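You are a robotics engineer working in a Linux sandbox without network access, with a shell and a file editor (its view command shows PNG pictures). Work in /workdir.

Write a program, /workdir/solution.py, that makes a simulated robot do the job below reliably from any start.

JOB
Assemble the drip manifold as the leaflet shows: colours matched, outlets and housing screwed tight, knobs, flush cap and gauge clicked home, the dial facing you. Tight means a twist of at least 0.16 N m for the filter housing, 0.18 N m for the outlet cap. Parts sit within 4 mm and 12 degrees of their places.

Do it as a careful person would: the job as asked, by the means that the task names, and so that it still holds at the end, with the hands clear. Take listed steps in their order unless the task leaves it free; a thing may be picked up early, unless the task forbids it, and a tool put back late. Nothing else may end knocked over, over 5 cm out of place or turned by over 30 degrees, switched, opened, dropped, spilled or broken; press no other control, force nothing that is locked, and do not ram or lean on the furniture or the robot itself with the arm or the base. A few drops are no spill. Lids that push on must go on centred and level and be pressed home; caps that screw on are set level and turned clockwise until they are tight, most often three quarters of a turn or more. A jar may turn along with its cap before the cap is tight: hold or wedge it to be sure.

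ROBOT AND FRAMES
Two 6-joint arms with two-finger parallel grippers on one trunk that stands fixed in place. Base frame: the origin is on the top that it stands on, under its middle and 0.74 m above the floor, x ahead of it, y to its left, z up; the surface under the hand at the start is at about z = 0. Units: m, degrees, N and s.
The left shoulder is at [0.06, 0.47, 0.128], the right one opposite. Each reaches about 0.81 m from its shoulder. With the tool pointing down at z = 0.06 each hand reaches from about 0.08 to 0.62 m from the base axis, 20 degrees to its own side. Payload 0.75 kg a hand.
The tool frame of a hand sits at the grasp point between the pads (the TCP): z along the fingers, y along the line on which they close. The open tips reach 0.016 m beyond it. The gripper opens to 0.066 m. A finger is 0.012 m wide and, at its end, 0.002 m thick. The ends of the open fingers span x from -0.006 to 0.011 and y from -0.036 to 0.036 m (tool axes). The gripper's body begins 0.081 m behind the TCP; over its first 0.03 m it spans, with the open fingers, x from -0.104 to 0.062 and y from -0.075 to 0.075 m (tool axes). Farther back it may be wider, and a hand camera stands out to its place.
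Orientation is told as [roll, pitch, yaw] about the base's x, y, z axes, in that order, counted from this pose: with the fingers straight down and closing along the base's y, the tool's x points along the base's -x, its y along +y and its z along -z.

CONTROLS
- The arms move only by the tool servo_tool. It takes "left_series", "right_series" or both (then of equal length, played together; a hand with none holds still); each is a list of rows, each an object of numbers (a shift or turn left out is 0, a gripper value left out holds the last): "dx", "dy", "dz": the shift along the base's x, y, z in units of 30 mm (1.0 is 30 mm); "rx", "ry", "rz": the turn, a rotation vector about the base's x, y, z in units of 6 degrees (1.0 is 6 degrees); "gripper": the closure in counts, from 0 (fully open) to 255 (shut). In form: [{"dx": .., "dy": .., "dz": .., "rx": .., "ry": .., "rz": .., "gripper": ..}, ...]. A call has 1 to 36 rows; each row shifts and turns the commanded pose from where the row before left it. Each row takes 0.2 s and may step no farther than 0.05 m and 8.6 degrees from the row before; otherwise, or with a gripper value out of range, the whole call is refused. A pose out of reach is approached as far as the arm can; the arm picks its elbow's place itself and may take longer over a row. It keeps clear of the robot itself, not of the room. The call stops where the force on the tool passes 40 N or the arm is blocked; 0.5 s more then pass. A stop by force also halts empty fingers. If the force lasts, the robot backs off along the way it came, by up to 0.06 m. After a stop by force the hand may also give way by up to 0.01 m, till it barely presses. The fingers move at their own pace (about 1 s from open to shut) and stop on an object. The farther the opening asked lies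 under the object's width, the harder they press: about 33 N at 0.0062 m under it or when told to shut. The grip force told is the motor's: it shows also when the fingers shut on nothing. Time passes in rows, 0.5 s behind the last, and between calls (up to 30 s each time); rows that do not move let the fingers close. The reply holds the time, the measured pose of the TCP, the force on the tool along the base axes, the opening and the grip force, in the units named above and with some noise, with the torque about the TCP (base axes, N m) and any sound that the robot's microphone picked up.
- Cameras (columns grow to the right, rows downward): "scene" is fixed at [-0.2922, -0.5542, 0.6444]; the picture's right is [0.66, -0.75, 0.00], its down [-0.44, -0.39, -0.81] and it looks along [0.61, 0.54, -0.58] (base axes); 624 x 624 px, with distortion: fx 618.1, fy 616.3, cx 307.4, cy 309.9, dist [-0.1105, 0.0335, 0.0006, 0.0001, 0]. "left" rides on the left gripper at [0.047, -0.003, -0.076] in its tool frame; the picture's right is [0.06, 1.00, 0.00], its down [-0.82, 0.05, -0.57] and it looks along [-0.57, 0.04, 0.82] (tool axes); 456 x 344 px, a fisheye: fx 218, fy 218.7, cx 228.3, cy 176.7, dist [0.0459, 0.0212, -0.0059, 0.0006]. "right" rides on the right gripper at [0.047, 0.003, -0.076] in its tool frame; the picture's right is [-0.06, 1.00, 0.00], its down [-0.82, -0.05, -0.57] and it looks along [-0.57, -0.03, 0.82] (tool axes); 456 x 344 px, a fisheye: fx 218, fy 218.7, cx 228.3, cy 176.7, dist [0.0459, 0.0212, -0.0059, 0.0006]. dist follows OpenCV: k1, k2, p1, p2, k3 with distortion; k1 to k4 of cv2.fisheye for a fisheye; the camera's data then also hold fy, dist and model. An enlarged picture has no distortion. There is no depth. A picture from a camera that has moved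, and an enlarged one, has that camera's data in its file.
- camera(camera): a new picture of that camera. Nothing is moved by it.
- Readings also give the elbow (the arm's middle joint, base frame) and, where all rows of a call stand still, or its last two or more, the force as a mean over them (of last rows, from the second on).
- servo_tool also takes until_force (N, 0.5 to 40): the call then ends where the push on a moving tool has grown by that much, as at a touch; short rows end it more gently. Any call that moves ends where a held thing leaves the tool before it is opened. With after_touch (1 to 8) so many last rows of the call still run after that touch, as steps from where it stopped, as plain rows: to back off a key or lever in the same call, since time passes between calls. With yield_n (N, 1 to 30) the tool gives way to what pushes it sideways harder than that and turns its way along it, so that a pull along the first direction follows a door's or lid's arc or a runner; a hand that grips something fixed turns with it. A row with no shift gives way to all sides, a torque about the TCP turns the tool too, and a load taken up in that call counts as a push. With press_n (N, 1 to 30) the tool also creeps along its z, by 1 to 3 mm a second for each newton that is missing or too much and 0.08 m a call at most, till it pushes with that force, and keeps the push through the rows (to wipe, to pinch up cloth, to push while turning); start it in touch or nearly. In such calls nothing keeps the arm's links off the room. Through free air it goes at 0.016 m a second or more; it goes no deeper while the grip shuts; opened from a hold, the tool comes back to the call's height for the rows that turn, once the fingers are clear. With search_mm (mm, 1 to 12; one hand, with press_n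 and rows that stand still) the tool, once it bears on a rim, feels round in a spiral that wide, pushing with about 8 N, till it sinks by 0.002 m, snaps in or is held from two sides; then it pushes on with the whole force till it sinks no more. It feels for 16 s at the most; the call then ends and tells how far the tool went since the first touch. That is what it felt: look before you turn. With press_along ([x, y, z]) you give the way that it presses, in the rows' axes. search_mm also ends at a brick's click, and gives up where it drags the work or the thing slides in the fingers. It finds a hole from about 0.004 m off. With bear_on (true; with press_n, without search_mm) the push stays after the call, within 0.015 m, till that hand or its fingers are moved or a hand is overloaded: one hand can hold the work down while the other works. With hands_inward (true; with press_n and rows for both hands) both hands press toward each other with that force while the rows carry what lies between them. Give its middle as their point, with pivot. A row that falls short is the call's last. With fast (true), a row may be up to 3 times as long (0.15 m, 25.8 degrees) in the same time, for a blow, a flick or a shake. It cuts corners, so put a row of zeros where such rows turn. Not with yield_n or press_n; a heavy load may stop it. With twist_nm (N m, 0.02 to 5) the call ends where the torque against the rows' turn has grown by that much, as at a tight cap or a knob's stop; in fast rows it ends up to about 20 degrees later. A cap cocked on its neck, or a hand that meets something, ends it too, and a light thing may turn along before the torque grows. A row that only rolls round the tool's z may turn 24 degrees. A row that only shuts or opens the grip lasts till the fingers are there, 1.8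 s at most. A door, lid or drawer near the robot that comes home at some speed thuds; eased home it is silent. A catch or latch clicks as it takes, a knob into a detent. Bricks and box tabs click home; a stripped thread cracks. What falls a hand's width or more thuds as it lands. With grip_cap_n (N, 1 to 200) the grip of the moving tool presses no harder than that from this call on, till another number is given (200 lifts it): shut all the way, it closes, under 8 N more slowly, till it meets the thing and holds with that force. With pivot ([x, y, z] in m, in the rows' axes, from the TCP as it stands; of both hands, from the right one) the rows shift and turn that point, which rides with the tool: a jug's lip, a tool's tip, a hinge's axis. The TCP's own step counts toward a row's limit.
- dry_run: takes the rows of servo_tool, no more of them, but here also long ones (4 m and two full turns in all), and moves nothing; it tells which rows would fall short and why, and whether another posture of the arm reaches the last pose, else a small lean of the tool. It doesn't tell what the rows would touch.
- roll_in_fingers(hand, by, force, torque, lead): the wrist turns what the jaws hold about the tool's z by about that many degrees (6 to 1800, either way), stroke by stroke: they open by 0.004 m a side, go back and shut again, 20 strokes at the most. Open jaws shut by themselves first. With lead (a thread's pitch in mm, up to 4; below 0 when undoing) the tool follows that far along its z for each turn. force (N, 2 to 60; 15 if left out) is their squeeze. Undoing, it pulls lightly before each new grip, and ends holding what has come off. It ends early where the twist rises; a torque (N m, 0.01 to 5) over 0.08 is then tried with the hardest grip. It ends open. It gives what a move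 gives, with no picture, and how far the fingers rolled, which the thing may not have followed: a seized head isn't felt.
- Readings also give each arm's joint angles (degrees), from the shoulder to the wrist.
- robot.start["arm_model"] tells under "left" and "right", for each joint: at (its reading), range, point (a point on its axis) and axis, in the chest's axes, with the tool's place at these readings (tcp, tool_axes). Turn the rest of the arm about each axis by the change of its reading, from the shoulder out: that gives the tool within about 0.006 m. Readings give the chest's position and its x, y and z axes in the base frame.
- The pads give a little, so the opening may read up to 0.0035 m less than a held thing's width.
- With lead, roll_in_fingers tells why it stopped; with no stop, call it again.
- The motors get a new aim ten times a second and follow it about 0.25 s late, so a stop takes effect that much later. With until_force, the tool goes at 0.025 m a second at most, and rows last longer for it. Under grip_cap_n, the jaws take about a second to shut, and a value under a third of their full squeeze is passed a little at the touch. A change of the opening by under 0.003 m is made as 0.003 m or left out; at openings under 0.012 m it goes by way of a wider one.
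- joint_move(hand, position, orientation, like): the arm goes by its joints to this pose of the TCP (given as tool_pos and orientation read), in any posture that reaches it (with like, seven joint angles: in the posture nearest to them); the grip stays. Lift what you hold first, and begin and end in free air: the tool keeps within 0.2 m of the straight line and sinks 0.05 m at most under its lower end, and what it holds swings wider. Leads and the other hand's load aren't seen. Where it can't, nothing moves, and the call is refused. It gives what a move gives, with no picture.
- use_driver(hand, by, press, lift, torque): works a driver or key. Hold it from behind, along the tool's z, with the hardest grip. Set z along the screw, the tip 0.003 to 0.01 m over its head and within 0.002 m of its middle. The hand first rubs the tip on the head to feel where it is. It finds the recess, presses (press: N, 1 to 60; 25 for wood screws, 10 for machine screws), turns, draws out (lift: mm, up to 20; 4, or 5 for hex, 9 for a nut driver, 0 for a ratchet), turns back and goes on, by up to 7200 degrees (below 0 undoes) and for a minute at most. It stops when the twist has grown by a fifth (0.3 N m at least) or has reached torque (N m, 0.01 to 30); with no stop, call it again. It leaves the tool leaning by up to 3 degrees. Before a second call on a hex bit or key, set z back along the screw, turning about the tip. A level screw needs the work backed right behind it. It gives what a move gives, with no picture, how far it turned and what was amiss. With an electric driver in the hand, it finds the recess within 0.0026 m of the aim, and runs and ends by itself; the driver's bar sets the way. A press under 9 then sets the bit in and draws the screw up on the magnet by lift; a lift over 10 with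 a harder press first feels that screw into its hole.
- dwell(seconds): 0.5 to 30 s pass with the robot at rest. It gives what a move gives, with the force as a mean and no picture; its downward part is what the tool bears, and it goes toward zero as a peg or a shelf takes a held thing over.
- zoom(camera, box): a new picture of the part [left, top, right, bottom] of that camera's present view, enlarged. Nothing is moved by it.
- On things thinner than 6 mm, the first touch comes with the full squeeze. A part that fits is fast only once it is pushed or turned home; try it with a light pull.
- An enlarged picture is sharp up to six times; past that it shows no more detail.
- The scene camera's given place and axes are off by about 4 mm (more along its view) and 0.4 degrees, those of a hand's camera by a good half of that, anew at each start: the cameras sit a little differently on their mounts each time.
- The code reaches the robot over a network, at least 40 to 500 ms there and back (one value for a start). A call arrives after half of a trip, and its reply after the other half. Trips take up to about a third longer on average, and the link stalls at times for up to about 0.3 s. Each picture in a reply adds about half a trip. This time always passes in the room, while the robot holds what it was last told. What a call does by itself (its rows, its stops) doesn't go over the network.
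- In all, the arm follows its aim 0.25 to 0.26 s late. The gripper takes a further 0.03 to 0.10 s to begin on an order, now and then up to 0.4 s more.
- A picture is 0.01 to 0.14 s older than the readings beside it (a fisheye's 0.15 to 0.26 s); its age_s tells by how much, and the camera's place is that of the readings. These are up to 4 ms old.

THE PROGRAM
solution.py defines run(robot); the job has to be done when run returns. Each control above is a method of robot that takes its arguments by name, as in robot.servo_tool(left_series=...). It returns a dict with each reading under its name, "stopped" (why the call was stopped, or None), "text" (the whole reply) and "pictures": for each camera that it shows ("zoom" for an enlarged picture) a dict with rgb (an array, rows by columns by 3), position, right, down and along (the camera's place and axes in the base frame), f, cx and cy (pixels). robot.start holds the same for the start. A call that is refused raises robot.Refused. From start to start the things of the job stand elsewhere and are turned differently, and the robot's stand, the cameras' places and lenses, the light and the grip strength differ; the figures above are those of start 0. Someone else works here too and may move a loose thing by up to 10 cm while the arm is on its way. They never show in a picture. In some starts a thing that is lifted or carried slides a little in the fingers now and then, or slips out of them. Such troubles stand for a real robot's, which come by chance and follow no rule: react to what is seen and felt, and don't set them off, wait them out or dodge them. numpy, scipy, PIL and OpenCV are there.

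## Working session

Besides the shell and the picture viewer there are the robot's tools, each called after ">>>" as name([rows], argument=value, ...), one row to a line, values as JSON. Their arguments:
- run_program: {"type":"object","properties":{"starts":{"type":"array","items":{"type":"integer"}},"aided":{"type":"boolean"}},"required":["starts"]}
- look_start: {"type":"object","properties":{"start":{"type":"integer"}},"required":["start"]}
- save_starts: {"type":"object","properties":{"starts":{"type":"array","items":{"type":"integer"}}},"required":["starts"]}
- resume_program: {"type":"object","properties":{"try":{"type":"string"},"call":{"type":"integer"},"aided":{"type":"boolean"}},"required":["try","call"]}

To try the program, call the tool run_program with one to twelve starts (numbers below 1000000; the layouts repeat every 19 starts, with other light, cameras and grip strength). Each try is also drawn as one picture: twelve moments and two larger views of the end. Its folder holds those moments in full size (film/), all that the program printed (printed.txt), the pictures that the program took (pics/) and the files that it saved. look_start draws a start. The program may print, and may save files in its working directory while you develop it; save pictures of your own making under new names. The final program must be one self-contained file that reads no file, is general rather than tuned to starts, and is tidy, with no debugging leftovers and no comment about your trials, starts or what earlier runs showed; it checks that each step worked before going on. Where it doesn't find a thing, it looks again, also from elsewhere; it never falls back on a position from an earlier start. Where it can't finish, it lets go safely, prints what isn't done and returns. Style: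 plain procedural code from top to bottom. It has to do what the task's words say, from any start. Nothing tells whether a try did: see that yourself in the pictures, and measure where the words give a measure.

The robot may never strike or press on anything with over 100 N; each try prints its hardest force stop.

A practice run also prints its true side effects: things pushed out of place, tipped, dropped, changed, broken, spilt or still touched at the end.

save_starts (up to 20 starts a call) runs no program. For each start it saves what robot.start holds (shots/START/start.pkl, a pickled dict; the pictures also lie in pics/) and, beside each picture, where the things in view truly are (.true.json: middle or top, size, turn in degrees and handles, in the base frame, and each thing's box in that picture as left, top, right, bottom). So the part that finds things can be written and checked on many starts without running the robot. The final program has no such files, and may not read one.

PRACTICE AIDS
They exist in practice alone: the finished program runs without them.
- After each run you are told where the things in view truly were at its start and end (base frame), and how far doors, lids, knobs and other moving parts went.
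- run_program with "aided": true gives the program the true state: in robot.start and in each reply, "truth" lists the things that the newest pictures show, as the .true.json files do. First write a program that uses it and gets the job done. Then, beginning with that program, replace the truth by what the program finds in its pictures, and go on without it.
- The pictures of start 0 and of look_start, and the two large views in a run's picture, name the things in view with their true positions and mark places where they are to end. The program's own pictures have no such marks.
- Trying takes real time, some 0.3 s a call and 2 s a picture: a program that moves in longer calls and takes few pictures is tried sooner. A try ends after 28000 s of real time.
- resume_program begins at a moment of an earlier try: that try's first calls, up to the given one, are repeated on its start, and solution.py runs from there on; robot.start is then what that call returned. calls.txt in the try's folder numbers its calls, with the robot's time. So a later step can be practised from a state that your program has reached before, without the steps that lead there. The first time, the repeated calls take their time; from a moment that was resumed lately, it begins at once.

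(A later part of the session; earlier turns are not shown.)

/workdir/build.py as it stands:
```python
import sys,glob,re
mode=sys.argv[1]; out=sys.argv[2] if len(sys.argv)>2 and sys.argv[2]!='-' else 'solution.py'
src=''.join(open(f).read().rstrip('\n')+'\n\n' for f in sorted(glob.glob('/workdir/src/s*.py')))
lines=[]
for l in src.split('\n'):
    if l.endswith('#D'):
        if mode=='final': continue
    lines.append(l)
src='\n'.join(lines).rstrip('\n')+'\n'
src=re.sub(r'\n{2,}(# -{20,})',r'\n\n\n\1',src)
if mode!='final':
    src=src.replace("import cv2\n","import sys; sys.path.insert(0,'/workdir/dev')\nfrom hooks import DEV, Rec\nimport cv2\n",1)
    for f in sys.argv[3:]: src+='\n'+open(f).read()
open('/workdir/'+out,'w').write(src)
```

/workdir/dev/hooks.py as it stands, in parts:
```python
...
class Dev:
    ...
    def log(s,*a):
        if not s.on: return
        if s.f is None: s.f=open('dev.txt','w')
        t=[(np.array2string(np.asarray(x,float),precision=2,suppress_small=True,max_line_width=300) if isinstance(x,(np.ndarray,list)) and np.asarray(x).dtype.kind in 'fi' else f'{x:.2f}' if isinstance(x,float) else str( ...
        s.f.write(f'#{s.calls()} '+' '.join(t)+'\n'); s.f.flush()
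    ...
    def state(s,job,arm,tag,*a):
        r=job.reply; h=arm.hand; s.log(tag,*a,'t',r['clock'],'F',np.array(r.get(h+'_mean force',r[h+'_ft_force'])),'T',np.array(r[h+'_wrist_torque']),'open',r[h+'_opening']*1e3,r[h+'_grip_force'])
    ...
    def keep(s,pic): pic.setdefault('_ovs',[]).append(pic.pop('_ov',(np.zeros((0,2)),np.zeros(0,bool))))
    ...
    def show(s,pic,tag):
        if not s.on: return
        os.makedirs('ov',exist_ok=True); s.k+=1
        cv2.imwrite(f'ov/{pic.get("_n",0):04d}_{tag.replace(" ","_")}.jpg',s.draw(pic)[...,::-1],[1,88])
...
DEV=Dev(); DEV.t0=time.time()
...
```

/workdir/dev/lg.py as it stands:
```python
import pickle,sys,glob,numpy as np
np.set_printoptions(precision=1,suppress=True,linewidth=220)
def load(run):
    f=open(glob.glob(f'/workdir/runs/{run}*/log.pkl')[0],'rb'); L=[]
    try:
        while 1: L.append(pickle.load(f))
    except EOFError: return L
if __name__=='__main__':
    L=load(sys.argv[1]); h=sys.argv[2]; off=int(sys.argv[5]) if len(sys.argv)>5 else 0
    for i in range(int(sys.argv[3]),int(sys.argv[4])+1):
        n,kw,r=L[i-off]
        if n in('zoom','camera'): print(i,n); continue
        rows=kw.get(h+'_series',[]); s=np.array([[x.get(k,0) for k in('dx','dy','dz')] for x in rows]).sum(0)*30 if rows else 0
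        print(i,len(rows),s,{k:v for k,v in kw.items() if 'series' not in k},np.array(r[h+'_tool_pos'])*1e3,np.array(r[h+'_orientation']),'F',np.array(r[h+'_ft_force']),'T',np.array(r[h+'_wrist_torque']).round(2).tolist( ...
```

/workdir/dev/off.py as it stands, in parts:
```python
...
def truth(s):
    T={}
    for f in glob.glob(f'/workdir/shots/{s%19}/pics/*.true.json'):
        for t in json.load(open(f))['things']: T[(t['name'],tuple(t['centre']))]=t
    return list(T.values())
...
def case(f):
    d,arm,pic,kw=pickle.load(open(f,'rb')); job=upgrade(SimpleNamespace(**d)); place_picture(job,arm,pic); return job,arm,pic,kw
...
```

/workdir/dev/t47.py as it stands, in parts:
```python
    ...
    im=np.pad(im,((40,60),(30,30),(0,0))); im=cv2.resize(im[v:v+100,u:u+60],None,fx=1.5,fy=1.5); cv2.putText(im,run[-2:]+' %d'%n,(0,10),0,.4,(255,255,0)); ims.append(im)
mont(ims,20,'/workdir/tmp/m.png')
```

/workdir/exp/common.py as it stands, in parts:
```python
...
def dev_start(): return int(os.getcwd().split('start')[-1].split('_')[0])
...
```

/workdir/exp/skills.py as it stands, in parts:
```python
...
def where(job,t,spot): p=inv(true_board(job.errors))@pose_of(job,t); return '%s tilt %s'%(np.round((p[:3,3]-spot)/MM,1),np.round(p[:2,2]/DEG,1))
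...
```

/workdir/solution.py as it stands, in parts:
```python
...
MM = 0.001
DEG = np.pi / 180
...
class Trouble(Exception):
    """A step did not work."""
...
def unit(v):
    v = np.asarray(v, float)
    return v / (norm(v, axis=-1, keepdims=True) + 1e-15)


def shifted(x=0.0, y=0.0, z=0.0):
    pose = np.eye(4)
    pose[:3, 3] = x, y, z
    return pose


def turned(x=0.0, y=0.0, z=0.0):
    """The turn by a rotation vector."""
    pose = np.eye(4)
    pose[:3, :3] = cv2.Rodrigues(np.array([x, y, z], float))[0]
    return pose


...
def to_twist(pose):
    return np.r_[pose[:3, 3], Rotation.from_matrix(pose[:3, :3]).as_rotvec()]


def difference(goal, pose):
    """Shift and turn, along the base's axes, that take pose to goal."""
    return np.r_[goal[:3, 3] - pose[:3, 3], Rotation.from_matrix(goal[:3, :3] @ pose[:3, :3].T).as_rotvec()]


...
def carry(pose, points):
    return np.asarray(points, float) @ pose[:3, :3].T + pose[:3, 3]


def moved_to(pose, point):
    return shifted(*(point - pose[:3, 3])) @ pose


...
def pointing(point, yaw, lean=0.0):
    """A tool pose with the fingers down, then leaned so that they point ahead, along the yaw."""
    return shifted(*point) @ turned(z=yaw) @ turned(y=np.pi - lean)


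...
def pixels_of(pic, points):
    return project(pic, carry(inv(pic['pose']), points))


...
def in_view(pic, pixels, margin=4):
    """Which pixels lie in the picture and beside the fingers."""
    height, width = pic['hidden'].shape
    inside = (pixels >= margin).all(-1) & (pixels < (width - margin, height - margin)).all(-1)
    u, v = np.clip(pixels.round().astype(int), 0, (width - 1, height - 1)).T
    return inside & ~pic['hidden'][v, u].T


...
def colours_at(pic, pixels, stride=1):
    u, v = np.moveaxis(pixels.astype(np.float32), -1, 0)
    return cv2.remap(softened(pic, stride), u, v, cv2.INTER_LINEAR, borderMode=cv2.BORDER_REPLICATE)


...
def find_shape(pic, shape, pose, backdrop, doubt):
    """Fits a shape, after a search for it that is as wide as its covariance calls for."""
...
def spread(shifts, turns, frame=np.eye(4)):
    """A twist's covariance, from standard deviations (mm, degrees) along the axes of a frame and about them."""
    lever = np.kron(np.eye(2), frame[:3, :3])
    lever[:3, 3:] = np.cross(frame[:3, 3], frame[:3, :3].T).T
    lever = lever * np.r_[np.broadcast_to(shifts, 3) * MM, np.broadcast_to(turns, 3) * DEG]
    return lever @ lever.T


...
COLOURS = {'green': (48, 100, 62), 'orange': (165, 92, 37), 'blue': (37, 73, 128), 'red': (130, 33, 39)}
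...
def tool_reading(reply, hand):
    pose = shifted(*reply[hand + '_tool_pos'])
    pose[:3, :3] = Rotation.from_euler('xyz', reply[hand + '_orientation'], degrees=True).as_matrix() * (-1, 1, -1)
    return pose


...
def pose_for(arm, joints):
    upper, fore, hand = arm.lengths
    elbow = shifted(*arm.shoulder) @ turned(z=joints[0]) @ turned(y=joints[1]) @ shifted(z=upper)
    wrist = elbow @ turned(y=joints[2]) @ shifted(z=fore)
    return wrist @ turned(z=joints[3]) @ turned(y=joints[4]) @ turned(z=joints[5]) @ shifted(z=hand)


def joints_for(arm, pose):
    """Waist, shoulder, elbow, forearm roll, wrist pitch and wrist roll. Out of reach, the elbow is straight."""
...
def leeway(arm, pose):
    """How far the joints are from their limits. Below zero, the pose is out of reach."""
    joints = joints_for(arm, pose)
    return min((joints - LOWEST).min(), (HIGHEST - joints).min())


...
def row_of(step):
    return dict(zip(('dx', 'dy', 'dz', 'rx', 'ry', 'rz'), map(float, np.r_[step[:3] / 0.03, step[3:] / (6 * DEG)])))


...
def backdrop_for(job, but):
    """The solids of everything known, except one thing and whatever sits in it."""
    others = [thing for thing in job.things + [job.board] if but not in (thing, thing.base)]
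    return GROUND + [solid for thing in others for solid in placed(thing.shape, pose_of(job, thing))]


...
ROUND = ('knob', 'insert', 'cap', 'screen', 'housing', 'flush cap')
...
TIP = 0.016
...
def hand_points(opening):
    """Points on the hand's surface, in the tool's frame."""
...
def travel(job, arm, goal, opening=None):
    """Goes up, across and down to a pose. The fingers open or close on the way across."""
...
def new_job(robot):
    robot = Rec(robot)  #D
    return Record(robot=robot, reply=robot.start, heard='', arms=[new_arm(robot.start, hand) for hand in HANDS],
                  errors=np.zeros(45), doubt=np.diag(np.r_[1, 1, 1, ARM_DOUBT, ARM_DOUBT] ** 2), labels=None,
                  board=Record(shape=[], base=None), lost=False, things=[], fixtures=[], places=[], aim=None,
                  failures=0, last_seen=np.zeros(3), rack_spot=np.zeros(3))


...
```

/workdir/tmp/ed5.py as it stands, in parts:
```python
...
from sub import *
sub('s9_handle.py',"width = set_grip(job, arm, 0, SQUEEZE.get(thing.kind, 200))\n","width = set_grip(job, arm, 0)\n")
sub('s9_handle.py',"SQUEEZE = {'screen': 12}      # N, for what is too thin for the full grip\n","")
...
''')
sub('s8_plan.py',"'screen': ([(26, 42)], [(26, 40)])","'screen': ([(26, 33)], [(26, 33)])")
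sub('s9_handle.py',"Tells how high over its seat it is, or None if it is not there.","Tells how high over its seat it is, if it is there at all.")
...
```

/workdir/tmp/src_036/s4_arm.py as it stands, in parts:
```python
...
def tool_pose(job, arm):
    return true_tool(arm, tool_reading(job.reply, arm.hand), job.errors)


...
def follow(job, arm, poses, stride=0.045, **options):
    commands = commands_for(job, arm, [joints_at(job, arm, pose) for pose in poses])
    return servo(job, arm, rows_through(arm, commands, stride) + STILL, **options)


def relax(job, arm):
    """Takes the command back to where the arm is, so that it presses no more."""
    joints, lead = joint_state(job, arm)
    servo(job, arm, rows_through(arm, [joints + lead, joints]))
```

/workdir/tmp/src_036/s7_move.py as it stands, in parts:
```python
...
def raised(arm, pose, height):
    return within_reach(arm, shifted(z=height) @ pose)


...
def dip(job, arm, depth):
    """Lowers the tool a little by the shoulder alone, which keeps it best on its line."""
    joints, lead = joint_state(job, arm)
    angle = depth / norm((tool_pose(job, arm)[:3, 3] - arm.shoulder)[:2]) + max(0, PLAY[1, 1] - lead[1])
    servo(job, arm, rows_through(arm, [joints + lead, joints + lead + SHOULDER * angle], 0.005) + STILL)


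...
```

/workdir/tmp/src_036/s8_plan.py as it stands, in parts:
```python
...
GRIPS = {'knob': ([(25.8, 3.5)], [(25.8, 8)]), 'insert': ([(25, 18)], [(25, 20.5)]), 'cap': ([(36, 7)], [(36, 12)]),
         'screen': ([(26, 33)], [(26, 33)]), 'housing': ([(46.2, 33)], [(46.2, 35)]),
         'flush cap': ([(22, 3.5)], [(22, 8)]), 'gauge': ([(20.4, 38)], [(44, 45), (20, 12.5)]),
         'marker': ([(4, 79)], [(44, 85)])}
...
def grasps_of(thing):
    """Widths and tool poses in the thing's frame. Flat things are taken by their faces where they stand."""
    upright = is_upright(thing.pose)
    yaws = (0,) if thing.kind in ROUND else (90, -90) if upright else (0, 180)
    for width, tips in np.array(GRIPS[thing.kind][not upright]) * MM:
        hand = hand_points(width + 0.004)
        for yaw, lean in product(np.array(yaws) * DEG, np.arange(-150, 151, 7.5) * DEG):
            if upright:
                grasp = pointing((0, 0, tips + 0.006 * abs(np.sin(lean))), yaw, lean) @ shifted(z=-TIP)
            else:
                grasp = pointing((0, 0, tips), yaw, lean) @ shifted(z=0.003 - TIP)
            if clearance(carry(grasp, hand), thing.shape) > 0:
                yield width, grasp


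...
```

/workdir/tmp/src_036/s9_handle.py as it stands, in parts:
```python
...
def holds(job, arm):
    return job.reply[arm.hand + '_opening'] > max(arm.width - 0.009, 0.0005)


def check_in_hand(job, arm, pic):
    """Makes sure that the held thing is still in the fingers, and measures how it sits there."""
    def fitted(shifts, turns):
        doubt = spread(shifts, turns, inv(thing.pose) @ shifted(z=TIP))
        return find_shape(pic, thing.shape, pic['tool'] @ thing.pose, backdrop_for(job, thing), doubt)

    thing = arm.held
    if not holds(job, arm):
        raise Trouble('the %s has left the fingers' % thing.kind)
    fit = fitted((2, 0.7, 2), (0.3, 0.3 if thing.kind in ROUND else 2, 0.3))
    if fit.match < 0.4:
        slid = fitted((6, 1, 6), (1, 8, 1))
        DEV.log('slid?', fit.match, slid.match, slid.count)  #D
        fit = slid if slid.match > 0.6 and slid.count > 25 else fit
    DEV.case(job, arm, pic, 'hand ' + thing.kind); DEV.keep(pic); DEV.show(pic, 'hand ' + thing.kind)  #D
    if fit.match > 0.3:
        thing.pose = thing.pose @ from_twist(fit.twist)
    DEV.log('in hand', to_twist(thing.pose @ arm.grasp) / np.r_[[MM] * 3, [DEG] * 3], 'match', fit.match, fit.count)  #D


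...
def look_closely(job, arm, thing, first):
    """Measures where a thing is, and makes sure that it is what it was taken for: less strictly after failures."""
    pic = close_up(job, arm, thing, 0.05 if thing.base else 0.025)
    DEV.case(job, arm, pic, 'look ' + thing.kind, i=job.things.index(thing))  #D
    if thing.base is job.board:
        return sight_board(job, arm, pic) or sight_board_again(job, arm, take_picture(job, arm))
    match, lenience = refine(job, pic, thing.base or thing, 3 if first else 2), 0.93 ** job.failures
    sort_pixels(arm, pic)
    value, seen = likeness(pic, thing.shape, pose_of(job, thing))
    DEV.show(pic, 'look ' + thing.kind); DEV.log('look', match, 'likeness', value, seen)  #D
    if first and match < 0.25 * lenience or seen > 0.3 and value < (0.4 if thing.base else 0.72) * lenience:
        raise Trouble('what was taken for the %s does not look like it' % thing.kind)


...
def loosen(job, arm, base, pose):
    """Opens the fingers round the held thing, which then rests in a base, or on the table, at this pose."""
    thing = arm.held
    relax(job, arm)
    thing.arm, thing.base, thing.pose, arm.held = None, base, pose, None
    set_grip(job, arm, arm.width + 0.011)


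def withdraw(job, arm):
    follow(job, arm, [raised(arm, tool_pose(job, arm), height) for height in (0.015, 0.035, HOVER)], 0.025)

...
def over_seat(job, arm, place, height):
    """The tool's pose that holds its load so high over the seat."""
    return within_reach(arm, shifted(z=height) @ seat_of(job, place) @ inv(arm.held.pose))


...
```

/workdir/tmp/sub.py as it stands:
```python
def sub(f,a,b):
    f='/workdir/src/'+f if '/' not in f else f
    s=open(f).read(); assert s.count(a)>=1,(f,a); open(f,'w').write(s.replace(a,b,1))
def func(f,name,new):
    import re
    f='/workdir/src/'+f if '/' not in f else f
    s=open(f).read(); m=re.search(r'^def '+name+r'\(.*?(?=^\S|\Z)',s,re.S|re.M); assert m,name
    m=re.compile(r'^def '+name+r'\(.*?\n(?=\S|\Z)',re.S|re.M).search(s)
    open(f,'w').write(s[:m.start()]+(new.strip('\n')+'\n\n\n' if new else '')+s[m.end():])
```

```bash
cd /workdir && cat > tmp/ed.py <<'EOF'
import sys; sys.path.insert(0,'/workdir/tmp')
from sub import *
func('s9_handle.py','check_in_hand','''
def swing_seen(marker, pic):
    """The swing about the fingertips at which the colour of a marker's stem, seen edge-on, ends at its tip."""
    angles = np.arange(-20, 20, 0.1) * DEG
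    corner = max((0, -0.007, 0), (0, 0.007, 0), key=lambda point: carry(marker.pose, point)[0])
    swings = [shifted(z=TIP) @ turned(y=angle) @ shifted(z=-TIP) for angle in angles]
    pixels = pixels_of(pic, [carry(pic['tool'] @ swing @ marker.pose, corner) for swing in swings])
    tint = np.array(COLOURS[marker.colour])
    amount = colours_at(pic, pixels[None])[0] @ unit(tint - tint.mean())
    fall = (amount[:-8] - amount[8:]) * (in_view(pic, pixels) * np.exp(-(angles / (15 * DEG)) ** 2))[4:-4]
    DEV.log('swing', angles[fall.argmax() + 4] / DEG, fall.max())  #D
    return swings[fall.argmax() + 4] if fall.max() > 15 else np.eye(4)


def check_in_hand(job, arm, pic):
    """Makes sure that the held thing is still in the fingers, and measures how it sits there."""
    def fitted(shifts, turns, drop=0.0):
        pose = shifted(z=-drop) @ pic['tool'] @ thing.pose
        doubt = spread(shifts, turns, inv(pose) @ pic['tool'] @ shifted(z=TIP))
        return find_shape(pic, thing.shape, pose, backdrop_for(job, thing), doubt)

    thing, edge_on = arm.held, arm.width < 0.01
    if not holds(job, arm):
        raise Trouble('the %s has left the fingers' % thing.kind)
    usual = (2, 0.7, 2), (0.3, 0.3 if thing.kind in ROUND else 2, 0.3)
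    fit = fitted((0.02, 0.7, 0.02), (0.3, 0.01, 0.3)) if edge_on else fitted(*usual)
    if fit.match < 0.45 and not edge_on:      # it may have slid or swung
        others = [fitted((6, 1, 6), (1, 8, 1))] + [fitted(*usual, drop * MM) for drop in (5, 10, 15, 20)]
        DEV.log('slid?', fit.match, [other.match for other in others], [other.count for other in others])  #D
        fit = max([other for other in others if other.match > max(0.5, fit.match + 0.15) and other.count > 25] + [fit],
                  key=lambda other: other.match)
    DEV.case(job, arm, pic, 'hand ' + thing.kind); DEV.keep(pic); DEV.show(pic, 'hand ' + thing.kind)  #D
    if fit.match > 0.3:
        thing.pose = inv(pic['tool']) @ fit.pose
    if edge_on:
        thing.pose = swing_seen(thing, pic) @ thing.pose
    DEV.log('in hand', to_twist(thing.pose @ arm.grasp) / np.r_[[MM] * 3, [DEG] * 3], 'match', fit.match, fit.count)  #D
''')
sub('s8_plan.py',"""    for width, tips in np.array(GRIPS[thing.kind][not upright]) * MM:
        hand = hand_points(width + 0.004)
        for yaw, lean in product(np.array(yaws) * DEG, np.arange(-150, 151, 7.5) * DEG):""",
"""    for width, tips in np.array(GRIPS[thing.kind][not upright]) * MM:
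        hand = hand_points(width + 0.004)
        leans = np.arange(15, 68, 7.5) if width < 0.01 else np.arange(-150, 151, 7.5)      # a thin tip stays in view
        for yaw, lean in product(np.array(yaws) * DEG, leans * DEG):""")
EOF
python tmp/ed.py && python build.py dev solution.py exp/common.py && cat > dev/t50.py <<'EOF'
from off import *
fs=sorted(glob.glob('/workdir/runs/036_*/cases/*_hand_*.pkl'))
fs=[f for f in fs if 'marker' not in f][int(sys.argv[1])::2]
for f in fs:
    job,arm,pic,kw=case(f); thing=arm.held; before=thing.pose.copy(); L=[]
    DEV.log=lambda *a:L.append(a)
    t0=time.time()
    try: check_in_hand(job,arm,pic)
    except Trouble as t: continue
    if L[0][0]=='slid?':
        d=to_twist(inv(before)@thing.pose)/np.r_[[MM]*3,[DEG]*3]
        acc=L[-1][3]>L[0][1]+.1
        print('ACC' if acc else '   ',f.split('/')[-3][-2:],f.split('/')[-1][:-4],'%.2f'%L[0][1],np.array(L[0][2]),L[0][3],d if acc else '','%.1fs'%(time.time()-t0),flush=True)
EOF
cd dev; (timeout 550 python t50.py 0 > ../tmp/a0.txt 2>&1 & timeout 550 python t50.py 1 > ../tmp/a1.txt 2>&1; wait); cat ../tmp/a0.txt ../tmp/a1.txt | grep -c . ; cat ../tmp/a0.txt ../tmp/a1.txt | grep -E "ACC|Error" | sort
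```

```text
22
ACC 38 0582_hand_housing 0.30 [0.31 0.27 0.6  0.6  0.6 ] [45, 39, 82, 81, 81] [  0.18  -0.03 -14.78  -0.06  -0.05   0.  ] 0.2s
ACC 38 0586_hand_housing 0.23 [0.28 0.24 0.2  0.57 0.37] [65, 54, 45, 128, 80] [  0.43  -0.04 -14.99  -0.11  -0.04   0.  ] 0.4s
ACC 38 0588_hand_housing 0.25 [0.23 0.24 0.19 0.54 0.28] [50, 52, 44, 122, 68] [  0.34   0.47 -14.69   0.02   0.03   0.  ] 0.4s
ACC 42 0110_hand_knob 0.44 [0.62 0.47 0.43 0.3  0.14] [50, 45, 42, 29, 14] [-1.21  0.48  1.56 -0.03  4.12  0.02] 0.2s
ACC 43 0067_hand_knob 0.44 [0.62 0.46 0.41 0.34 0.12] [51, 45, 41, 34, 12] [ 0.33  0.23 -2.77 -0.11  5.4   0.01] 0.3s
```

```bash
cd /workdir && cat tmp/a0.txt tmp/a1.txt | sort | cut -c1-150; ls runs/036_*/cases/*_hand_*.pkl | wc -l; grep -E "^#(10[5-9]|11[0-9]|12[0-9]) " runs/036_start42/dev.txt | cut -c1-170 | head -40
```

```text
    33 0114_hand_knob 0.41 [0.55 0.38 0.34 0.29 0.14] [41, 36, 32, 27, 13]  0.2s
    33 0136_hand_knob 0.45 [0.49 0.43 0.32 0.26 0.16] [45, 40, 30, 24, 15]  0.2s
    33 0732_hand_gauge 0.36 [0.39 0.38 0.33 0.28 0.26] [28, 30, 31, 30, 25]  0.3s
    34 0788_hand_gauge 0.16 [0.18 0.17 0.2  0.01 0.  ] [9, 9, 11, 1, 0]  0.2s
    34 0792_hand_gauge 0.32 [0.09 0.35 0.3  0.27 0.22] [6, 25, 24, 25, 19]  0.3s
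    35 0131_hand_knob 0.43 [0.49 0.43 0.32 0.26 0.21] [40, 41, 31, 25, 23]  0.2s
    36 0109_hand_knob 0.44 [0.42 0.48 0.37 0.24 0.09] [35, 47, 36, 24, 9]  0.2s
    36 0716_hand_gauge 0.17 [0.   0.17 0.04 0.02 0.01] [0, 9, 2, 1, 1]  0.2s
    36 0720_hand_gauge 0.36 [0.36 0.34 0.34 0.3  0.28] [23, 24, 25, 27, 23]  0.3s
    39 0088_hand_knob 0.44 [0.56 0.47 0.5  0.16 0.12] [52, 47, 50, 16, 12]  0.2s
    39 0677_hand_gauge 0.12 [0.1  0.11 0.17 0.02 0.  ] [5, 6, 8, 1, 0]  0.2s
    39 0681_hand_gauge 0.35 [0.35 0.38 0.34 0.23 0.31] [22, 25, 25, 16, 21]  0.3s
    40 0127_hand_knob 0.36 [0.47 0.39 0.35 0.39 0.3 ] [37, 35, 32, 36, 28]  0.2s
    40 0691_hand_gauge 0.41 [0.4  0.39 0.31 0.22 0.17] [27, 29, 26, 21, 16]  0.3s
    42 0754_hand_gauge 0.25 [0.02 0.28 0.22 0.19 0.22] [1, 19, 16, 17, 18]  0.3s
    43 0748_hand_gauge 0.34 [0.34 0.36 0.35 0.3  0.26] [23, 25, 27, 27, 22]  0.3s
    44 0661_hand_gauge 0.38 [0.03 0.35 0.36 0.27 0.31] [2, 24, 25, 23, 26]  0.3s
ACC 38 0582_hand_housing 0.30 [0.31 0.27 0.6  0.6  0.6 ] [45, 39, 82, 81, 81] [  0.18  -0.03 -14.78  -0.06  -0.05   0.  ] 0.2s
ACC 38 0586_hand_housing 0.23 [0.28 0.24 0.2  0.57 0.37] [65, 54, 45, 128, 80] [  0.43  -0.04 -14.99  -0.11  -0.04   0.  ] 0.4s
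ACC 38 0588_hand_housing 0.25 [0.23 0.24 0.19 0.54 0.28] [50, 52, 44, 122, 68] [  0.34   0.47 -14.69   0.02   0.03   0.  ] 0.4s
ACC 42 0110_hand_knob 0.44 [0.62 0.47 0.43 0.3  0.14] [50, 45, 42, 29, 14] [-1.21  0.48  1.56 -0.03  4.12  0.02] 0.2s
ACC 43 0067_hand_knob 0.44 [0.62 0.46 0.41 0.34 0.12] [51, 45, 41, 34, 12] [ 0.33  0.23 -2.77 -0.11  5.4   0.01] 0.3s
596
#105 look 0.50 likeness 0.94 1.00
#105 miss [  4.35   3.35 -58.75] [-0.04  0.   -0.  ]
#107 look 0.61 likeness 0.95 1.00
#107 miss [-1.39  0.69 -0.24] [-0.25  0.   -0.05]
#108 shut t 193.30 F [-2.18 -4.25  2.67] T [ 0.31 -0.16 -0.02] open 24.80 33.20
#110 in hand [-0.25  0.32 -2.13  0.14 -0.18 -0.24] match 0.44 42
#111 CHECKPOINT over knob t 362 cpu 23
#112 board right match 0.96 328 surprise 0.37 move [0.19 0.18 0.14] [ 0.02 -0.01 -0.01]
#114 board right match 0.78 322 surprise 1.29 move [0.29 0.22 0.26] [-0.04 -0.09 -0.01]
#114 in hand [ 0.21  0.4  -2.8   0.15 -0.18 -0.24] match 0.60 38
#114 line up [ 0.11 -0.48  7.01]
#115 dip [-0.7  -1.46  8.84] aim 8.01 t 203.00 F [-3.5 -6.   2.6] T [ 0.18 -0.04  0.02] open 24.80 33.50
#116 dip [-0.7  -1.36  8.74] aim 4.01 t 204.10 F [-3.9 -5.8  5.9] T [-0.01  0.09  0.04] open 24.80 32.60
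#117 scribbled [-1.13 -0.71  2.58] t 211.30 F [ 0.3 -0.8  1.8] T [-0.07  0.15 -0.02] open 24.80 32.70
#117 sunk [-1.13 -0.71  2.58] t 211.30 F [ 0.3 -0.8  1.8] T [-0.07  0.15 -0.02] open 24.80 32.70
#118 pressed 20  t 214.30 F [ 1.74  1.12 20.06] T [-0.21  0.37  0.02] open 24.40 32.50
#119    reply: None | heard snap []
#119 pressed 26 snap t 217.30 F [-2.95 -4.53 26.52] T [-0.26  0.46  0.  ] open 24.40 32.70
#122 board right match 0.73 338 surprise 1.11 move [-0.24 -0.17  0.26] [-0.01 -0.15 -0.06]
#122 check 0.49 47 [-0.35 -0.1   0.14 -0.05 -0.09  0.  ]
#123 CHECKPOINT STEP 3 knob t 414 cpu 23
#123 TAKE None knob right [ 0.64 -0.31 -0.  ] cost 3.02 tilts 7.50 7.50 room 7.47 t 221.30
#126 look 0.46 likeness 0.89 1.00
#126 miss [  0.52   0.69 -58.7 ] [-0.09 -0.15  0.21]
#128 look 0.27 likeness 0.72 1.00
#128 TROUBLE what was taken for the knob does not look like it
#128 CHECKPOINT trouble t 429 cpu 25
```

```bash
cd /workdir && cat > tmp/ed.py <<'EOF'
import sys; sys.path.insert(0,'/workdir/tmp')
from sub import *
sub('s9_handle.py',"if fit.match < 0.45 and not edge_on:","if fit.match < 0.4 and not edge_on:")
sub('s9_handle.py',"""        fit = max([other for other in others if other.match > max(0.5, fit.match + 0.15) and other.count > 25] + [fit],
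                  key=lambda other: other.match)""","""        better = [other for other in others if other.match > max(0.5, fit.match + 0.2) and other.count > 25]
        fit = max(better + [fit], key=lambda other: other.match)""")
EOF
python tmp/ed.py; for d in runs/036_*; do grep -B4 "does not look like" $d/dev.txt | cut -c1-130 | sed "s/^/${d: -2} /" | grep -E "look|TAKE"; done
```

```text
34 #207 TAKE orange insert right [0.22 0.02 0.  ] cost 7.97 tilts 15.00 15.00 room 5.01 t 408.60
34 #211 look 0.65 likeness 0.93 1.00
34 #213 look 0.79 likeness 0.71 1.00
34 #213 TROUBLE what was taken for the insert does not look like it
35 #476 TAKE None cap right [ 0.29  0.12 -0.  ] cost 6.00 tilts 22.50 22.50 room 9.45 t 1068.40
35 #479 look 0.84 likeness 0.87 1.00
35 #481 look 0.77 likeness 0.69 1.00
35 #481 TROUBLE what was taken for the cap does not look like it
36 #194 TAKE orange insert right [ 0.29  0.12 -0.  ] cost 7.63 tilts 15.00 15.00 room 5.01 t 420.70
36 #198 look 0.74 likeness 0.85 1.00
36 #200 look 0.80 likeness 0.69 1.00
36 #200 TROUBLE what was taken for the insert does not look like it
36 #881 TAKE red marker right [0.22 0.   0.  ] cost 2.09 tilts 0.00 0.00 room 12.00 t 1928.90
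36 #884 look 0.93 likeness 0.72 1.00
36 #886 look 0.85 likeness 0.60 1.00
36 #886 TROUBLE what was taken for the marker does not look like it
37 #124 TAKE None knob right [ 0.4  -0.25 -0.  ] cost 4.16 tilts 15.00 15.00 room 7.85 t 224.30
37 #127 look 0.55 likeness 0.94 1.00
37 #129 look 0.01 likeness 0.00 1.00
37 #129 TROUBLE what was taken for the knob does not look like it
42 #123 TAKE None knob right [ 0.64 -0.31 -0.  ] cost 3.02 tilts 7.50 7.50 room 7.47 t 221.30
42 #126 look 0.46 likeness 0.89 1.00
42 #128 look 0.27 likeness 0.72 1.00
42 #128 TROUBLE what was taken for the knob does not look like it
43 #100 TAKE None knob right [ 0.29 -0.07 -0.  ] cost 2.62 tilts 0.00 0.00 room 7.15 t 171.90
43 #104 look 0.50 likeness 0.94 1.00
43 #106 look 0.00 likeness 0.00 1.00
43 #106 TROUBLE what was taken for the knob does not look like it
43 #911 TAKE red marker right [ 0.22 -0.    0.  ] cost 2.60 tilts 7.50 7.50 room 12.00 t 1734.80
43 #914 look 0.04 likeness 0.14 1.00
43 #914 TROUBLE what was taken for the marker does not look like it
```

```bash
cd /workdir && cat > tmp/ed.py <<'EOF'
import sys; sys.path.insert(0,'/workdir/tmp')
from sub import *
sub('s9_handle.py',"value < (0.4 if thing.base else 0.72) * lenience:","value < (0.4 if thing.base else 0.72 if first else 0.58) * lenience:")
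sub('s9_handle.py',"""        relax(job, arm)
        follow(job, arm, [over_seat(job, arm, place, place.entry + 0.015)], 0.02)
""","""        relax(job, arm)
        follow(job, arm, [raised(arm, tool_pose(job, arm), 0.02)], 0.02)
        DEV.state(job, arm, 'risen')  #D
        if place.twist and job.reply[arm.hand + '_ft_force'][2] < -14:      # its thread holds it, so it is in after all
            return dip(job, arm, 0.02)
        follow(job, arm, [over_seat(job, arm, place, place.entry + 0.015)], 0.02)
""")
EOF
python tmp/ed.py; cd dev; python - <<'EOF'
from off import *
for s in range(19):
    out=[]
    for t in truth(s):
        c=np.array(t['centre'])
        r=min(np.hypot(c[0]-.06,c[1]-y) for y in (.47,-.47))
        if r<0.23 and t['name'] not in [o[0] for o in out]: out.append((t['name'],c[:2].round(2).tolist(),round(r,3)))
    print(s,out)
EOF
python lg.py 036_start38 left 586 612 | cut -c1-190
```

```text
0 [('outlet cap', [0.27, 0.44], np.float64(0.209))]
1 []
2 [('flow insert', [0.13, -0.27], np.float64(0.211)), ('flush cap', [0.1, 0.32], np.float64(0.154)), ('outlet cap', [0.25, 0.36], np.float64(0.219))]
3 [('line marker', [0.24, -0.36], np.float64(0.215)), ('outlet cap', [0.09, 0.3], np.float64(0.172))]
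4 [('pressure gauge', [0.19, 0.28], np.float64(0.229))]
5 [('filter screen', [0.28, 0.42], np.float64(0.227)), ('outlet cap', [0.07, 0.31], np.float64(0.161))]
6 [('flow insert', [0.23, 0.32], np.float64(0.227)), ('filter housing', [0.22, 0.42], np.float64(0.167)), ('pressure gauge', [0.12, 0.31], np.float64(0.175))]
7 [('flow insert', [0.1, 0.31], np.float64(0.166))]
8 [('flow insert', [0.25, 0.45], np.float64(0.19)), ('flush cap', [0.17, 0.37], np.float64(0.147))]
9 [('flow insert', [0.22, -0.34], np.float64(0.201))]
10 []
11 [('flow insert', [0.14, 0.3], np.float64(0.188))]
12 [('flow insert', [0.19, -0.33], np.float64(0.19))]
13 [('filter housing', [0.24, 0.36], np.float64(0.209))]
14 [('flow insert', [0.13, 0.34], np.float64(0.146))]
15 []
16 [('filter housing', [0.19, 0.37], np.float64(0.161))]
17 []
18 [('filter screen', [0.16, 0.28], np.float64(0.218))]
586 zoom
587 10 [ -0.4  -0.6 -39.4] {} [406.1 142.1 135.9] [-1.  -0.2 -2.3] F [ 4.5 -8.  18.8] T [0.55, 0.31, 0.08] 0.0446  
588 zoom
589 11 [  2.2   2.2 -10.7] {} [408.3 143.7 128.4] [-0.7 -0.3 -2.3] F [-1.  -2.1 19.7] T [-0.04, 0.1, 0.05] 0.0443  
590 3 [-0.2  0.2 -8. ] {} [408.3 143.8 128.3] [-0.7 -0.3 -2.3] F [-3.8  0.  24.4] T [0.32, 0.35, 0.04] 0.0443  
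591 33 [ 0. -0.  0.] {} [408.4 143.8 128.1] [-0.7 -0.3 -2.4] F [-1.3 -1.8 25.2] T [0.4, 0.45, -0.04] 0.0443  
592 33 [ 0. -0. -0.] {} [408.8 143.9 127.3] [-0.6 -0.2 -2.3] F [-2.6  0.5 22.6] T [0.35, 0.39, 0.04] 0.0443  
593 33 [ 0.  0. -0.] {} [409.7 143.9 125.2] [-0.5 -0.2 -2.3] F [-1.9  0.5 19.8] T [0.16, 0.32, 0.02] 0.0443  
594 1 [ 2.2 -4.4 24.5] {} [409.7 143.9 125.5] [-0.4 -0.2 -2.3] F [-9.7  8.  -3.4] T [-0.26, -0.19, 0.03] 0.0443  
595 5 [-4.   1.1 66.7] {} [407.  144.9 166.4] [ 1.   1.  -2.2] F [ -8.1   6.6 -21.7] T [0.8, -0.36, 0.0] 0.0448  
596 camera
597 1 [ -2.2   2.9 -26.4] {} [406.5 145.8 164.5] [ 1.2  1.3 -2.2] F [ 0.9 -1.8 -5.5] T [0.13, -0.05, 0.08] 0.0448  
598 4 [-0.5  0.7 43.1] {} [405.6 147.6 198.9] [ 3.9  3.6 -2.1] F [-19.5  15.6 -22.1] T [0.54, -0.46, 0.02] 0.0456  
599 12 [ -44.7  132.7 -142.5] {} [404.2 170.6 158.6] [ 6.7  9.8 -7.8] F [-16.8  14.5 -15.7] T [-0.09, -0.17, -0.07] 0.0446 stopped in row 4 (left hand): the force on the too 
600 1 [ -2.    1.4 -14.8] {} [405.9 172.2 154.3] [ 7.2 10.4 -7.9] F [1.9 2.  0.1] T [-0.78, 0.09, 0.09] 0.0446  
601 4 [ 2.  -0.7 59.4] {} [403.4 165.9 201.2] [ 7.6 11.5 -7.9] F [-20.2  16.2 -22.2] T [0.04, -0.41, -0.04] 0.0443  
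602 16 [ -40.6  114.2 -142.5] {} [407.4 182.4 169.4] [  7.5  16.7 -16.6] F [-18.5  17.7 -17. ] T [-0.17, -0.33, -0.08] 0.0443 stopped in row 5 (left hand): the force on the too 
603 1 [  0.4   2.3 -13.9] {} [409.4 184.3 164. ] [  7.7  17.4 -16.6] F [ 1.6  4.3 -2.5] T [-0.68, 0.07, -0.03] 0.0443  
604 6 [ 1.   1.8 69. ] {} [411.5 178.3 190.5] [  6.9  16.7 -16.8] F [  9.2 -11.6 -16.3] T [0.47, 0.08, -0.05] 0.044  
605 10 [ -50.5   98.7 -143.7] {} [415.  184.8 177.3] [  7.4  17.2 -15.5] F [-7.3  5.5 -4.2] T [-0.19, -0.15, -0.03] 0.0235 stopped in row 3 (left hand): the force on the too 
606 1 [0 0 0] {} [415.1 184.5 180.5] [  7.4  17.1 -15.7] F [0.7 0.  0.5] T [-0.02, 0.08, 0.01] 0.0575  
607 6 [-1.6  1.1 72.2] {} [416.9 181.5 240.5] [  4.2   9.4 -16.7] F [-0.4  1.  -8. ] T [-0.22, -0.34, -0.04] 0.0575  
608 9 [ -80.6 -158.1  -36.5] {} [332.3  28.3 221.8] [-1.2 -0.7 -0.1] F [-11.9  20.9  -9.5] T [0.13, 0.0, -0.02] 0.0656  
609 camera
610 9 [ 24.2 148.7   4. ] {} [358.3 171.3 216.4] [ -0.3  -0.4 -29.8] F [  8.5 -10.1   3.2] T [0.15, 0.01, 0.0] 0.0656  
611 camera
612 11 [ 23.  -82.  -34.8] {} [380.   94.5 191.1] [  0.6  -1.  -89.9] F [-12.2  16.   -8.1] T [-0.23, -0.28, 0.04] 0.0656  
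```

```bash
cd /workdir && cat > exp/e14.py <<'EOF'
def run(robot):
    import time
    job=new_job(robot); arm=job.arms[dev_start()%2]; rng=np.random.default_rng(dev_start()); out=[]
    travel(job,arm,pointing((0.2,0.3*arm.side,0.2),-40*DEG*arm.side))
    here=tool_reading(job.reply,arm.hand); t0=time.time()
    while len(out)<900 and time.time()-t0<600:
        r,az,z=rng.uniform(.1,.2),rng.uniform(-110,20)*DEG*arm.side,rng.uniform(.015,.07)
        p=np.r_[arm.shoulder[:2]+r*np.array([np.cos(az),np.sin(az)]),z]
        lean=rng.choice([0,1,1])*rng.uniform(-55,55)*DEG
        pose=pointing(p,rng.uniform(-np.pi,np.pi),lean)
        up=raised(arm,pose,.12)
        if leeway(arm,pose)<0.02 or leeway(arm,up)<0: continue
        mid=pose_for(arm,(joints_for(arm,up)+joints_for(arm,here))/2); mid=moved_to(mid,np.r_[mid[:2,3],max(mid[2,3],.22)])
        top=raised(arm,pose,.2)
        path=[here,mid,top,up,raised(arm,pose,.06),raised(arm,pose,.03),pose]
        rows=[row_of(difference(b,a)) for a,b in zip(path,path[1:])]
        try: rep=job.robot.dry_run(**{arm.hand+'_series':rows})
        except job.robot.Refused as e: print('refused',e); continue
        out.append((path,{k:v for k,v in rep.items() if k!='pictures'}))
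        if len(out)<4: print(rep['text'][:400])
    pickle.dump((arm.hand,arm.shoulder,out),open('dry.pkl','wb')); print(len(out),time.time()-t0)
EOF
python build.py dev solution.py exp/common.py exp/e14.py
```

```text
(no output)
```

>>> run_program(starts=[0,1])

```text
start 0: the program ran to its end; ended at 223 s after 901 calls; force stops 0; side effects: none; picture: runs/037_start0/film.png
truly, at the start (base frame, m): drip manifold middle [0.393, -0.001, 0.039], turned -90.0 degrees; filter screen middle [0.238, 0.164, 0.029], turned 63.0 degrees; flow insert middle [0.109, -0.04, 0.013], turned -79.0 degrees; line marker middle [0.321, -0.298, 0.056], turned -89.0 degrees; flow insert middle [0.256, 0.053, 0.013], turned 61.0 degrees; line marker middle [0.413, -0.297, 0.056], turned -89.0 degrees; flow insert middle [0.17, -0.149, 0.013], turned 24.0 degrees; line marker middle [0.275, -0.299, 0.056], turned -89.0 degrees; flow insert middle [0.155, 0.226, 0.013], turned -161.0 degrees; line marker middle [0.367, -0.298, 0.056], turned -89.0 degrees; filter housing middle [0.459, 0.347, 0.025], turned -21.0 degrees; pressure gauge middle [0.264, 0.279, 0.01], turned -160.0 degrees; outlet cap middle [0.267, 0.444, 0.021], turned -105.0 degrees; valve knob middle [0.214, 0.109, 0.008], turned -3.0 degrees; outlet cap middle [0.357, 0.376, 0.021], turned -61.0 degrees; valve knob middle [0.3, -0.387, 0.008], turned 165.0 degrees
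truly, at the end (base frame, m): drip manifold middle [0.393, -0.001, 0.039], turned -90.0 degrees; filter screen middle [0.238, 0.164, 0.029], turned 63.0 degrees; flow insert middle [0.109, -0.04, 0.013], turned -79.0 degrees; line marker middle [0.321, -0.298, 0.056], turned -89.0 degrees; flow insert middle [0.256, 0.053, 0.013], turned 61.0 degrees; line marker middle [0.413, -0.297, 0.056], turned -89.0 degrees; flow insert middle [0.17, -0.149, 0.013], turned 24.0 degrees; line marker middle [0.275, -0.299, 0.056], turned -89.0 degrees; flow insert middle [0.155, 0.226, 0.013], turned -161.0 degrees; line marker middle [0.367, -0.298, 0.056], turned -89.0 degrees; filter housing middle [0.459, 0.347, 0.025], turned -21.0 degrees; pressure gauge middle [0.264, 0.279, 0.01], turned -160.0 degrees; outlet cap middle [0.267, 0.444, 0.021], turned -105.0 degrees; valve knob middle [0.214, 0.109, 0.008], turned -3.0 degrees; outlet cap middle [0.357, 0.376, 0.021], turned -61.0 degrees; valve knob middle [0.3, -0.387, 0.008], turned 165.0 degrees
left hand would fall short: row 6 (row 6: the arm would meet the robot's body; short by 0.016 m and 0.0 degrees; no clear posture reaches the last pose from here; it does with the tool turned by [13.0, -8.0, 0.0] degrees about the base axes)
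left hand would fall short: row 6 (row 6: the arm would meet the robot's body; short by 0.021 m and 0.0 degrees; no clear posture reaches the last pose from here; it does with the tool turned by [-6.0, 14.0, 0.0] degrees about the base axes)
every row is in reach
900 433.28288555145264

start 1: the program ran to its end; ended at 95 s after 901 calls; force stops 0; side effects: none; picture: runs/037_start1/film.png
truly, at the start (base frame, m): drip manifold middle [0.409, -0.049, 0.039], turned -93.0 degrees; filter screen middle [0.19, 0.264, 0.029], turned 37.0 degrees; flow insert middle [0.41, 0.24, 0.013], turned -82.0 degrees; line marker middle [0.395, -0.376, 0.056], turned -104.0 degrees; flow insert middle [0.499, 0.397, 0.013], turned -147.0 degrees; line marker middle [0.485, -0.399, 0.056], turned -104.0 degrees; flow insert middle [0.171, 0.059, 0.013], turned 87.0 degrees; line marker middle [0.351, -0.365, 0.056], turned -104.0 degrees; flow insert middle [0.263, 0.103, 0.013], turned 46.0 degrees; line marker middle [0.44, -0.388, 0.056], turned -104.0 degrees; filter housing middle [0.318, 0.359, 0.025], turned -170.0 degrees; flush cap middle [0.564, 0.234, 0.008], turned 78.0 degrees; pressure gauge middle [0.537, 0.303, 0.01], turned -56.0 degrees; outlet cap middle [0.153, 0.16, 0.021], turned -104.0 degrees; valve knob middle [0.259, -0.151, 0.008], turned -165.0 degrees; outlet cap middle [0.28, 0.045, 0.021], turned 65.0 degrees
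truly, at the end (base frame, m): drip manifold middle [0.409, -0.049, 0.039], turned -93.0 degrees; filter screen middle [0.19, 0.264, 0.029], turned 37.0 degrees; flow insert middle [0.41, 0.24, 0.013], turned -82.0 degrees; line marker middle [0.395, -0.376, 0.056], turned -104.0 degrees; flow insert middle [0.499, 0.397, 0.013], turned -147.0 degrees; line marker middle [0.485, -0.399, 0.056], turned -104.0 degrees; flow insert middle [0.171, 0.059, 0.013], turned 87.0 degrees; line marker middle [0.351, -0.365, 0.056], turned -104.0 degrees; flow insert middle [0.263, 0.103, 0.013], turned 46.0 degrees; line marker middle [0.44, -0.388, 0.056], turned -104.0 degrees; filter housing middle [0.318, 0.359, 0.025], turned -170.0 degrees; flush cap middle [0.564, 0.234, 0.008], turned 78.0 degrees; pressure gauge middle [0.537, 0.303, 0.01], turned -56.0 degrees; outlet cap middle [0.153, 0.16, 0.021], turned -104.0 degrees; valve knob middle [0.259, -0.151, 0.008], turned -165.0 degrees; outlet cap middle [0.28, 0.045, 0.021], turned 65.0 degrees
every row is in reach
every row is in reach
every row is in reach
900 280.94187903404236
```

```bash
cd /workdir/dev && cat > t51.py <<'EOF'
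from off import *
import re, collections
D=[]
for s in (0,1):
    hand,sh,out=pickle.load(open(f'/workdir/runs/037_start{s}/dry.pkl','rb'))
    start=pickle.load(open(f'/workdir/runs/037_start{s}/log.pkl','rb'))[2]
    job=pickle.load(open('/workdir/runs/036_start35/cp/573.pkl','rb')); arm=job['arms'][s]
    for path,rep in out:
        t=rep['text']; m=re.findall(r'row (\d): ([^;]*); short by ([\d.]+) m',t)
        D.append((arm,path,m,t))
if __name__=='__main__':
    print(collections.Counter((tuple((a,b) for a,b,c in m)) for _,_,m,_ in D).most_common(12))
    # map of points that were certainly free
    for waist in (0,1):
        free=np.zeros((3,140,140),np.uint8); H=hand_points(0.066)
        im=np.zeros((300,1500,3),np.uint8); ims=[]
        P=[]
        for arm,path,m,t in D:
            if m: continue
            p=carry(path[-1],H)-np.r_[arm.shoulder[:2],0]
            if waist: p=carry(turned(z=-joints_for(arm,path[-1])[0]),p)
            else: p=p*(1,-arm.side,1)
            P.append(p)
        P=np.vstack(P); r=norm(P[:,:2],axis=1); az=np.degrees(np.arctan2(P[:,1],P[:,0]))
        print('waist',waist); A=np.arange(-90,135,15)
        print('   ',A)
        for z in np.arange(0,.26,.02):
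            print('%3.0f'%(z*1e3),np.array([np.min(r[(P[:,2]>=z)&(P[:,2]<z+.02)&(az>=a)&(az<a+15)],initial=.999)*1e3 for a in A]).astype(int))
EOF
python t51.py
```

```text
[((), 689), ((('5', "the arm would meet the robot's body"),), 498), ((('4', "the arm would meet the robot's body"),), 341), ((('6', "the arm would meet the robot's body"),), 258), ((('3', "the arm would meet the robot's body"),), 13), ((('2', 'joint 5 at its end (1 is at the shoulder)'),), 1)]
waist 0
    [-90 -75 -60 -45 -30 -15   0  15  30  45  60  75  90 105 120]
  0 [999 999 999 156 127 113 116 123 119 118 121 118 122 112 129]
 20 [999 999 311 125 119 115 116 123 128 119 112 109 111 113 124]
 40 [999 999 134 125 120 109 108 106 113 111 107 104 107 115 116]
 60 [999 999 134 121 109 103  86  72 111 107 104 100 105  75 111]
 80 [999 999 133 109  88  95  85  75  87  80  88  86  65  60  79]
100 [999 999  72  97  59  60  53  69  72  68  72  50  59  60  70]
120 [999 243  61  75  65  59  35  44  60  49  41  43  73  51  61]
140 [999  86  92  58  59  39  35  27  52  62  57  35  46  43  54]
160 [999  86  58  58  59  39  33  27  52  47  40  43  49  60  78]
180 [999  56  79  66  61  55  32  42  54  43  36  35  46  54  65]
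200 [68 86 92 83 59 39 35 27 52 61 51 35 46 59 86]
220 [999  68 128 107  80  79  53  84  77  81  56  70  86 104  78]
240 [999 139  72  79  64  71  65  51  67  60  14  34  31  32  19]
waist 1
    [-90 -75 -60 -45 -30 -15   0  15  30  45  60  75  90 105 120]
  0 [999 999 149 131 112 116 113 127 121 125 999 999 999 999 999]
 20 [999 999 143 120 117 112 113 109 113 122 999 999 999 999 999]
 40 [999 999 136 110 106 107 104 105 113 128 999 999 999 999 999]
 60 [999 999 119 107  99  75 103  72 111 107 999 999 999 999 999]
 80 [999 120  94  95  82  65  60  68  85  95 134 999 999 999 999]
100 [999 105  83  79  69  59  53  50  59  85 131 999 999 999 999]
120 [999 113  60  70  59  60  35  49  44  69 999 999 999 999 999]
140 [999  90  71  46  35  51  27  39  35  59 999 999 999 999 999]
160 [999  96  98  58  49  51  27  33  35  58 999 999 999 999 999]
180 [999 999  72  44  35  46  36  32  42  68 999 999 999 999 999]
200 [999 999  72  46  35  51  27  39  35  59 999 999 999 999 999]
220 [999 999 170  96  61  56  53  86  80 999 999 999 999 999 999]
240 [999 999 154  14  32  31  36  19  33  50 999 999 999 999 999]
```

```bash
cd /workdir/dev && cat > t52.py <<'EOF'
from t51 import *
from scipy.optimize import differential_evolution as de
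D=[d for d in D if not d[2] or 'body' in d[2][0][1]]
y=np.array([bool(d[2]) for d in D])
T=np.array([[shifted(*-np.r_[d[0].shoulder[:2],0])@p for p in d[1][3:]] for d in D])  # n,4,4,4
def pts(q): return np.einsum('nkij,mj->nkmi',T[...,:3,:3],np.array(q)*MM)+T[...,None,:3,3]
def dist(p,R,h):
    a=norm(p[...,:2],axis=-1)-R*MM; b=p[...,2]-h*MM
    return (np.hypot(np.maximum(a,0),np.maximum(b,0))+np.minimum(np.maximum(a,b),0))
def report(name,c):
    ths=np.sort(c); e=[((c<t)!=y).mean() for t in ths[::5]]; t=ths[::5][np.argmin(e)]
    print(name,'best err %.3f at %.1f'%(min(e),t/MM),'max c of blocked %.1f  min c of free %.1f'%(c[y].max()/MM,c[~y].min()/MM),'pct',np.percentile(c[y],[90,95,99])/MM,np.percentile(c[~y],[1,5,10])/MM)
H=pts(hand_points(.066)/MM)
report('now',np.minimum(dist(H,110,25),dist(H,100,175)).min((1,2)))
report('033',np.minimum(dist(H,110,25),dist(H,75,170)).min((1,2)))
def model(v):
    R,h,R2,h2,yf,zf,yr,zr,rr,zw,rw,xc,zc,rc,xb,zb,rb=v
    p=pts([(0,yf,zf),(0,-yf,zf),(0,yr,zr),(0,-yr,zr),(0,0,zr),(0,0,zw),(xc,0,zc),(xb,0,zb)]); rad=np.array([0,0,rr,rr,rr,rw,rc,rb])*MM
    return (np.minimum(dist(p,R,h),dist(p,R2,h2))-rad).min((1,2))
def loss(v): return np.mean(np.logaddexp(0,np.where(y,1,-1)*model(v)/.002))
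B=[(80,140),(0,120),(30,110),(80,260),(0,40),(-40,16),(0,75),(-130,-50),(0,70),(-250,-100),(0,70),(20,80),(-120,-50),(0,50),(-110,-20),(-160,-60),(0,50)]
r=de(loss,B,maxiter=120,popsize=8,seed=1,tol=0); print(r.x.round(),r.fun); report('fit',model(r.x))
EOF
time python t52.py
```

```text
now best err 0.136 at -1.7 max c of blocked 15.9  min c of free -49.3 pct [-7.5  -2.23  6.9 ] [-40.44 -27.45 -19.32]
033 best err 0.118 at 17.8 max c of blocked 27.7  min c of free -39.8 pct [11.16 15.84 21.63] [-24.11  -4.3    3.6 ]
[ 131.   92.   43.  139.   34.   -6.   35.  -54.   11. -138.   65.   32. -113.   17. -110. -137.   20.] 0.10221774543690067
fit best err 0.044 at 0.5 max c of blocked 8.2  min c of free -6.3 pct [-4.91 -1.11  4.14] [-4.8  -0.61  2.08]
real	3m57.781s
user	4m0.290s
sys	0m0.327s
```

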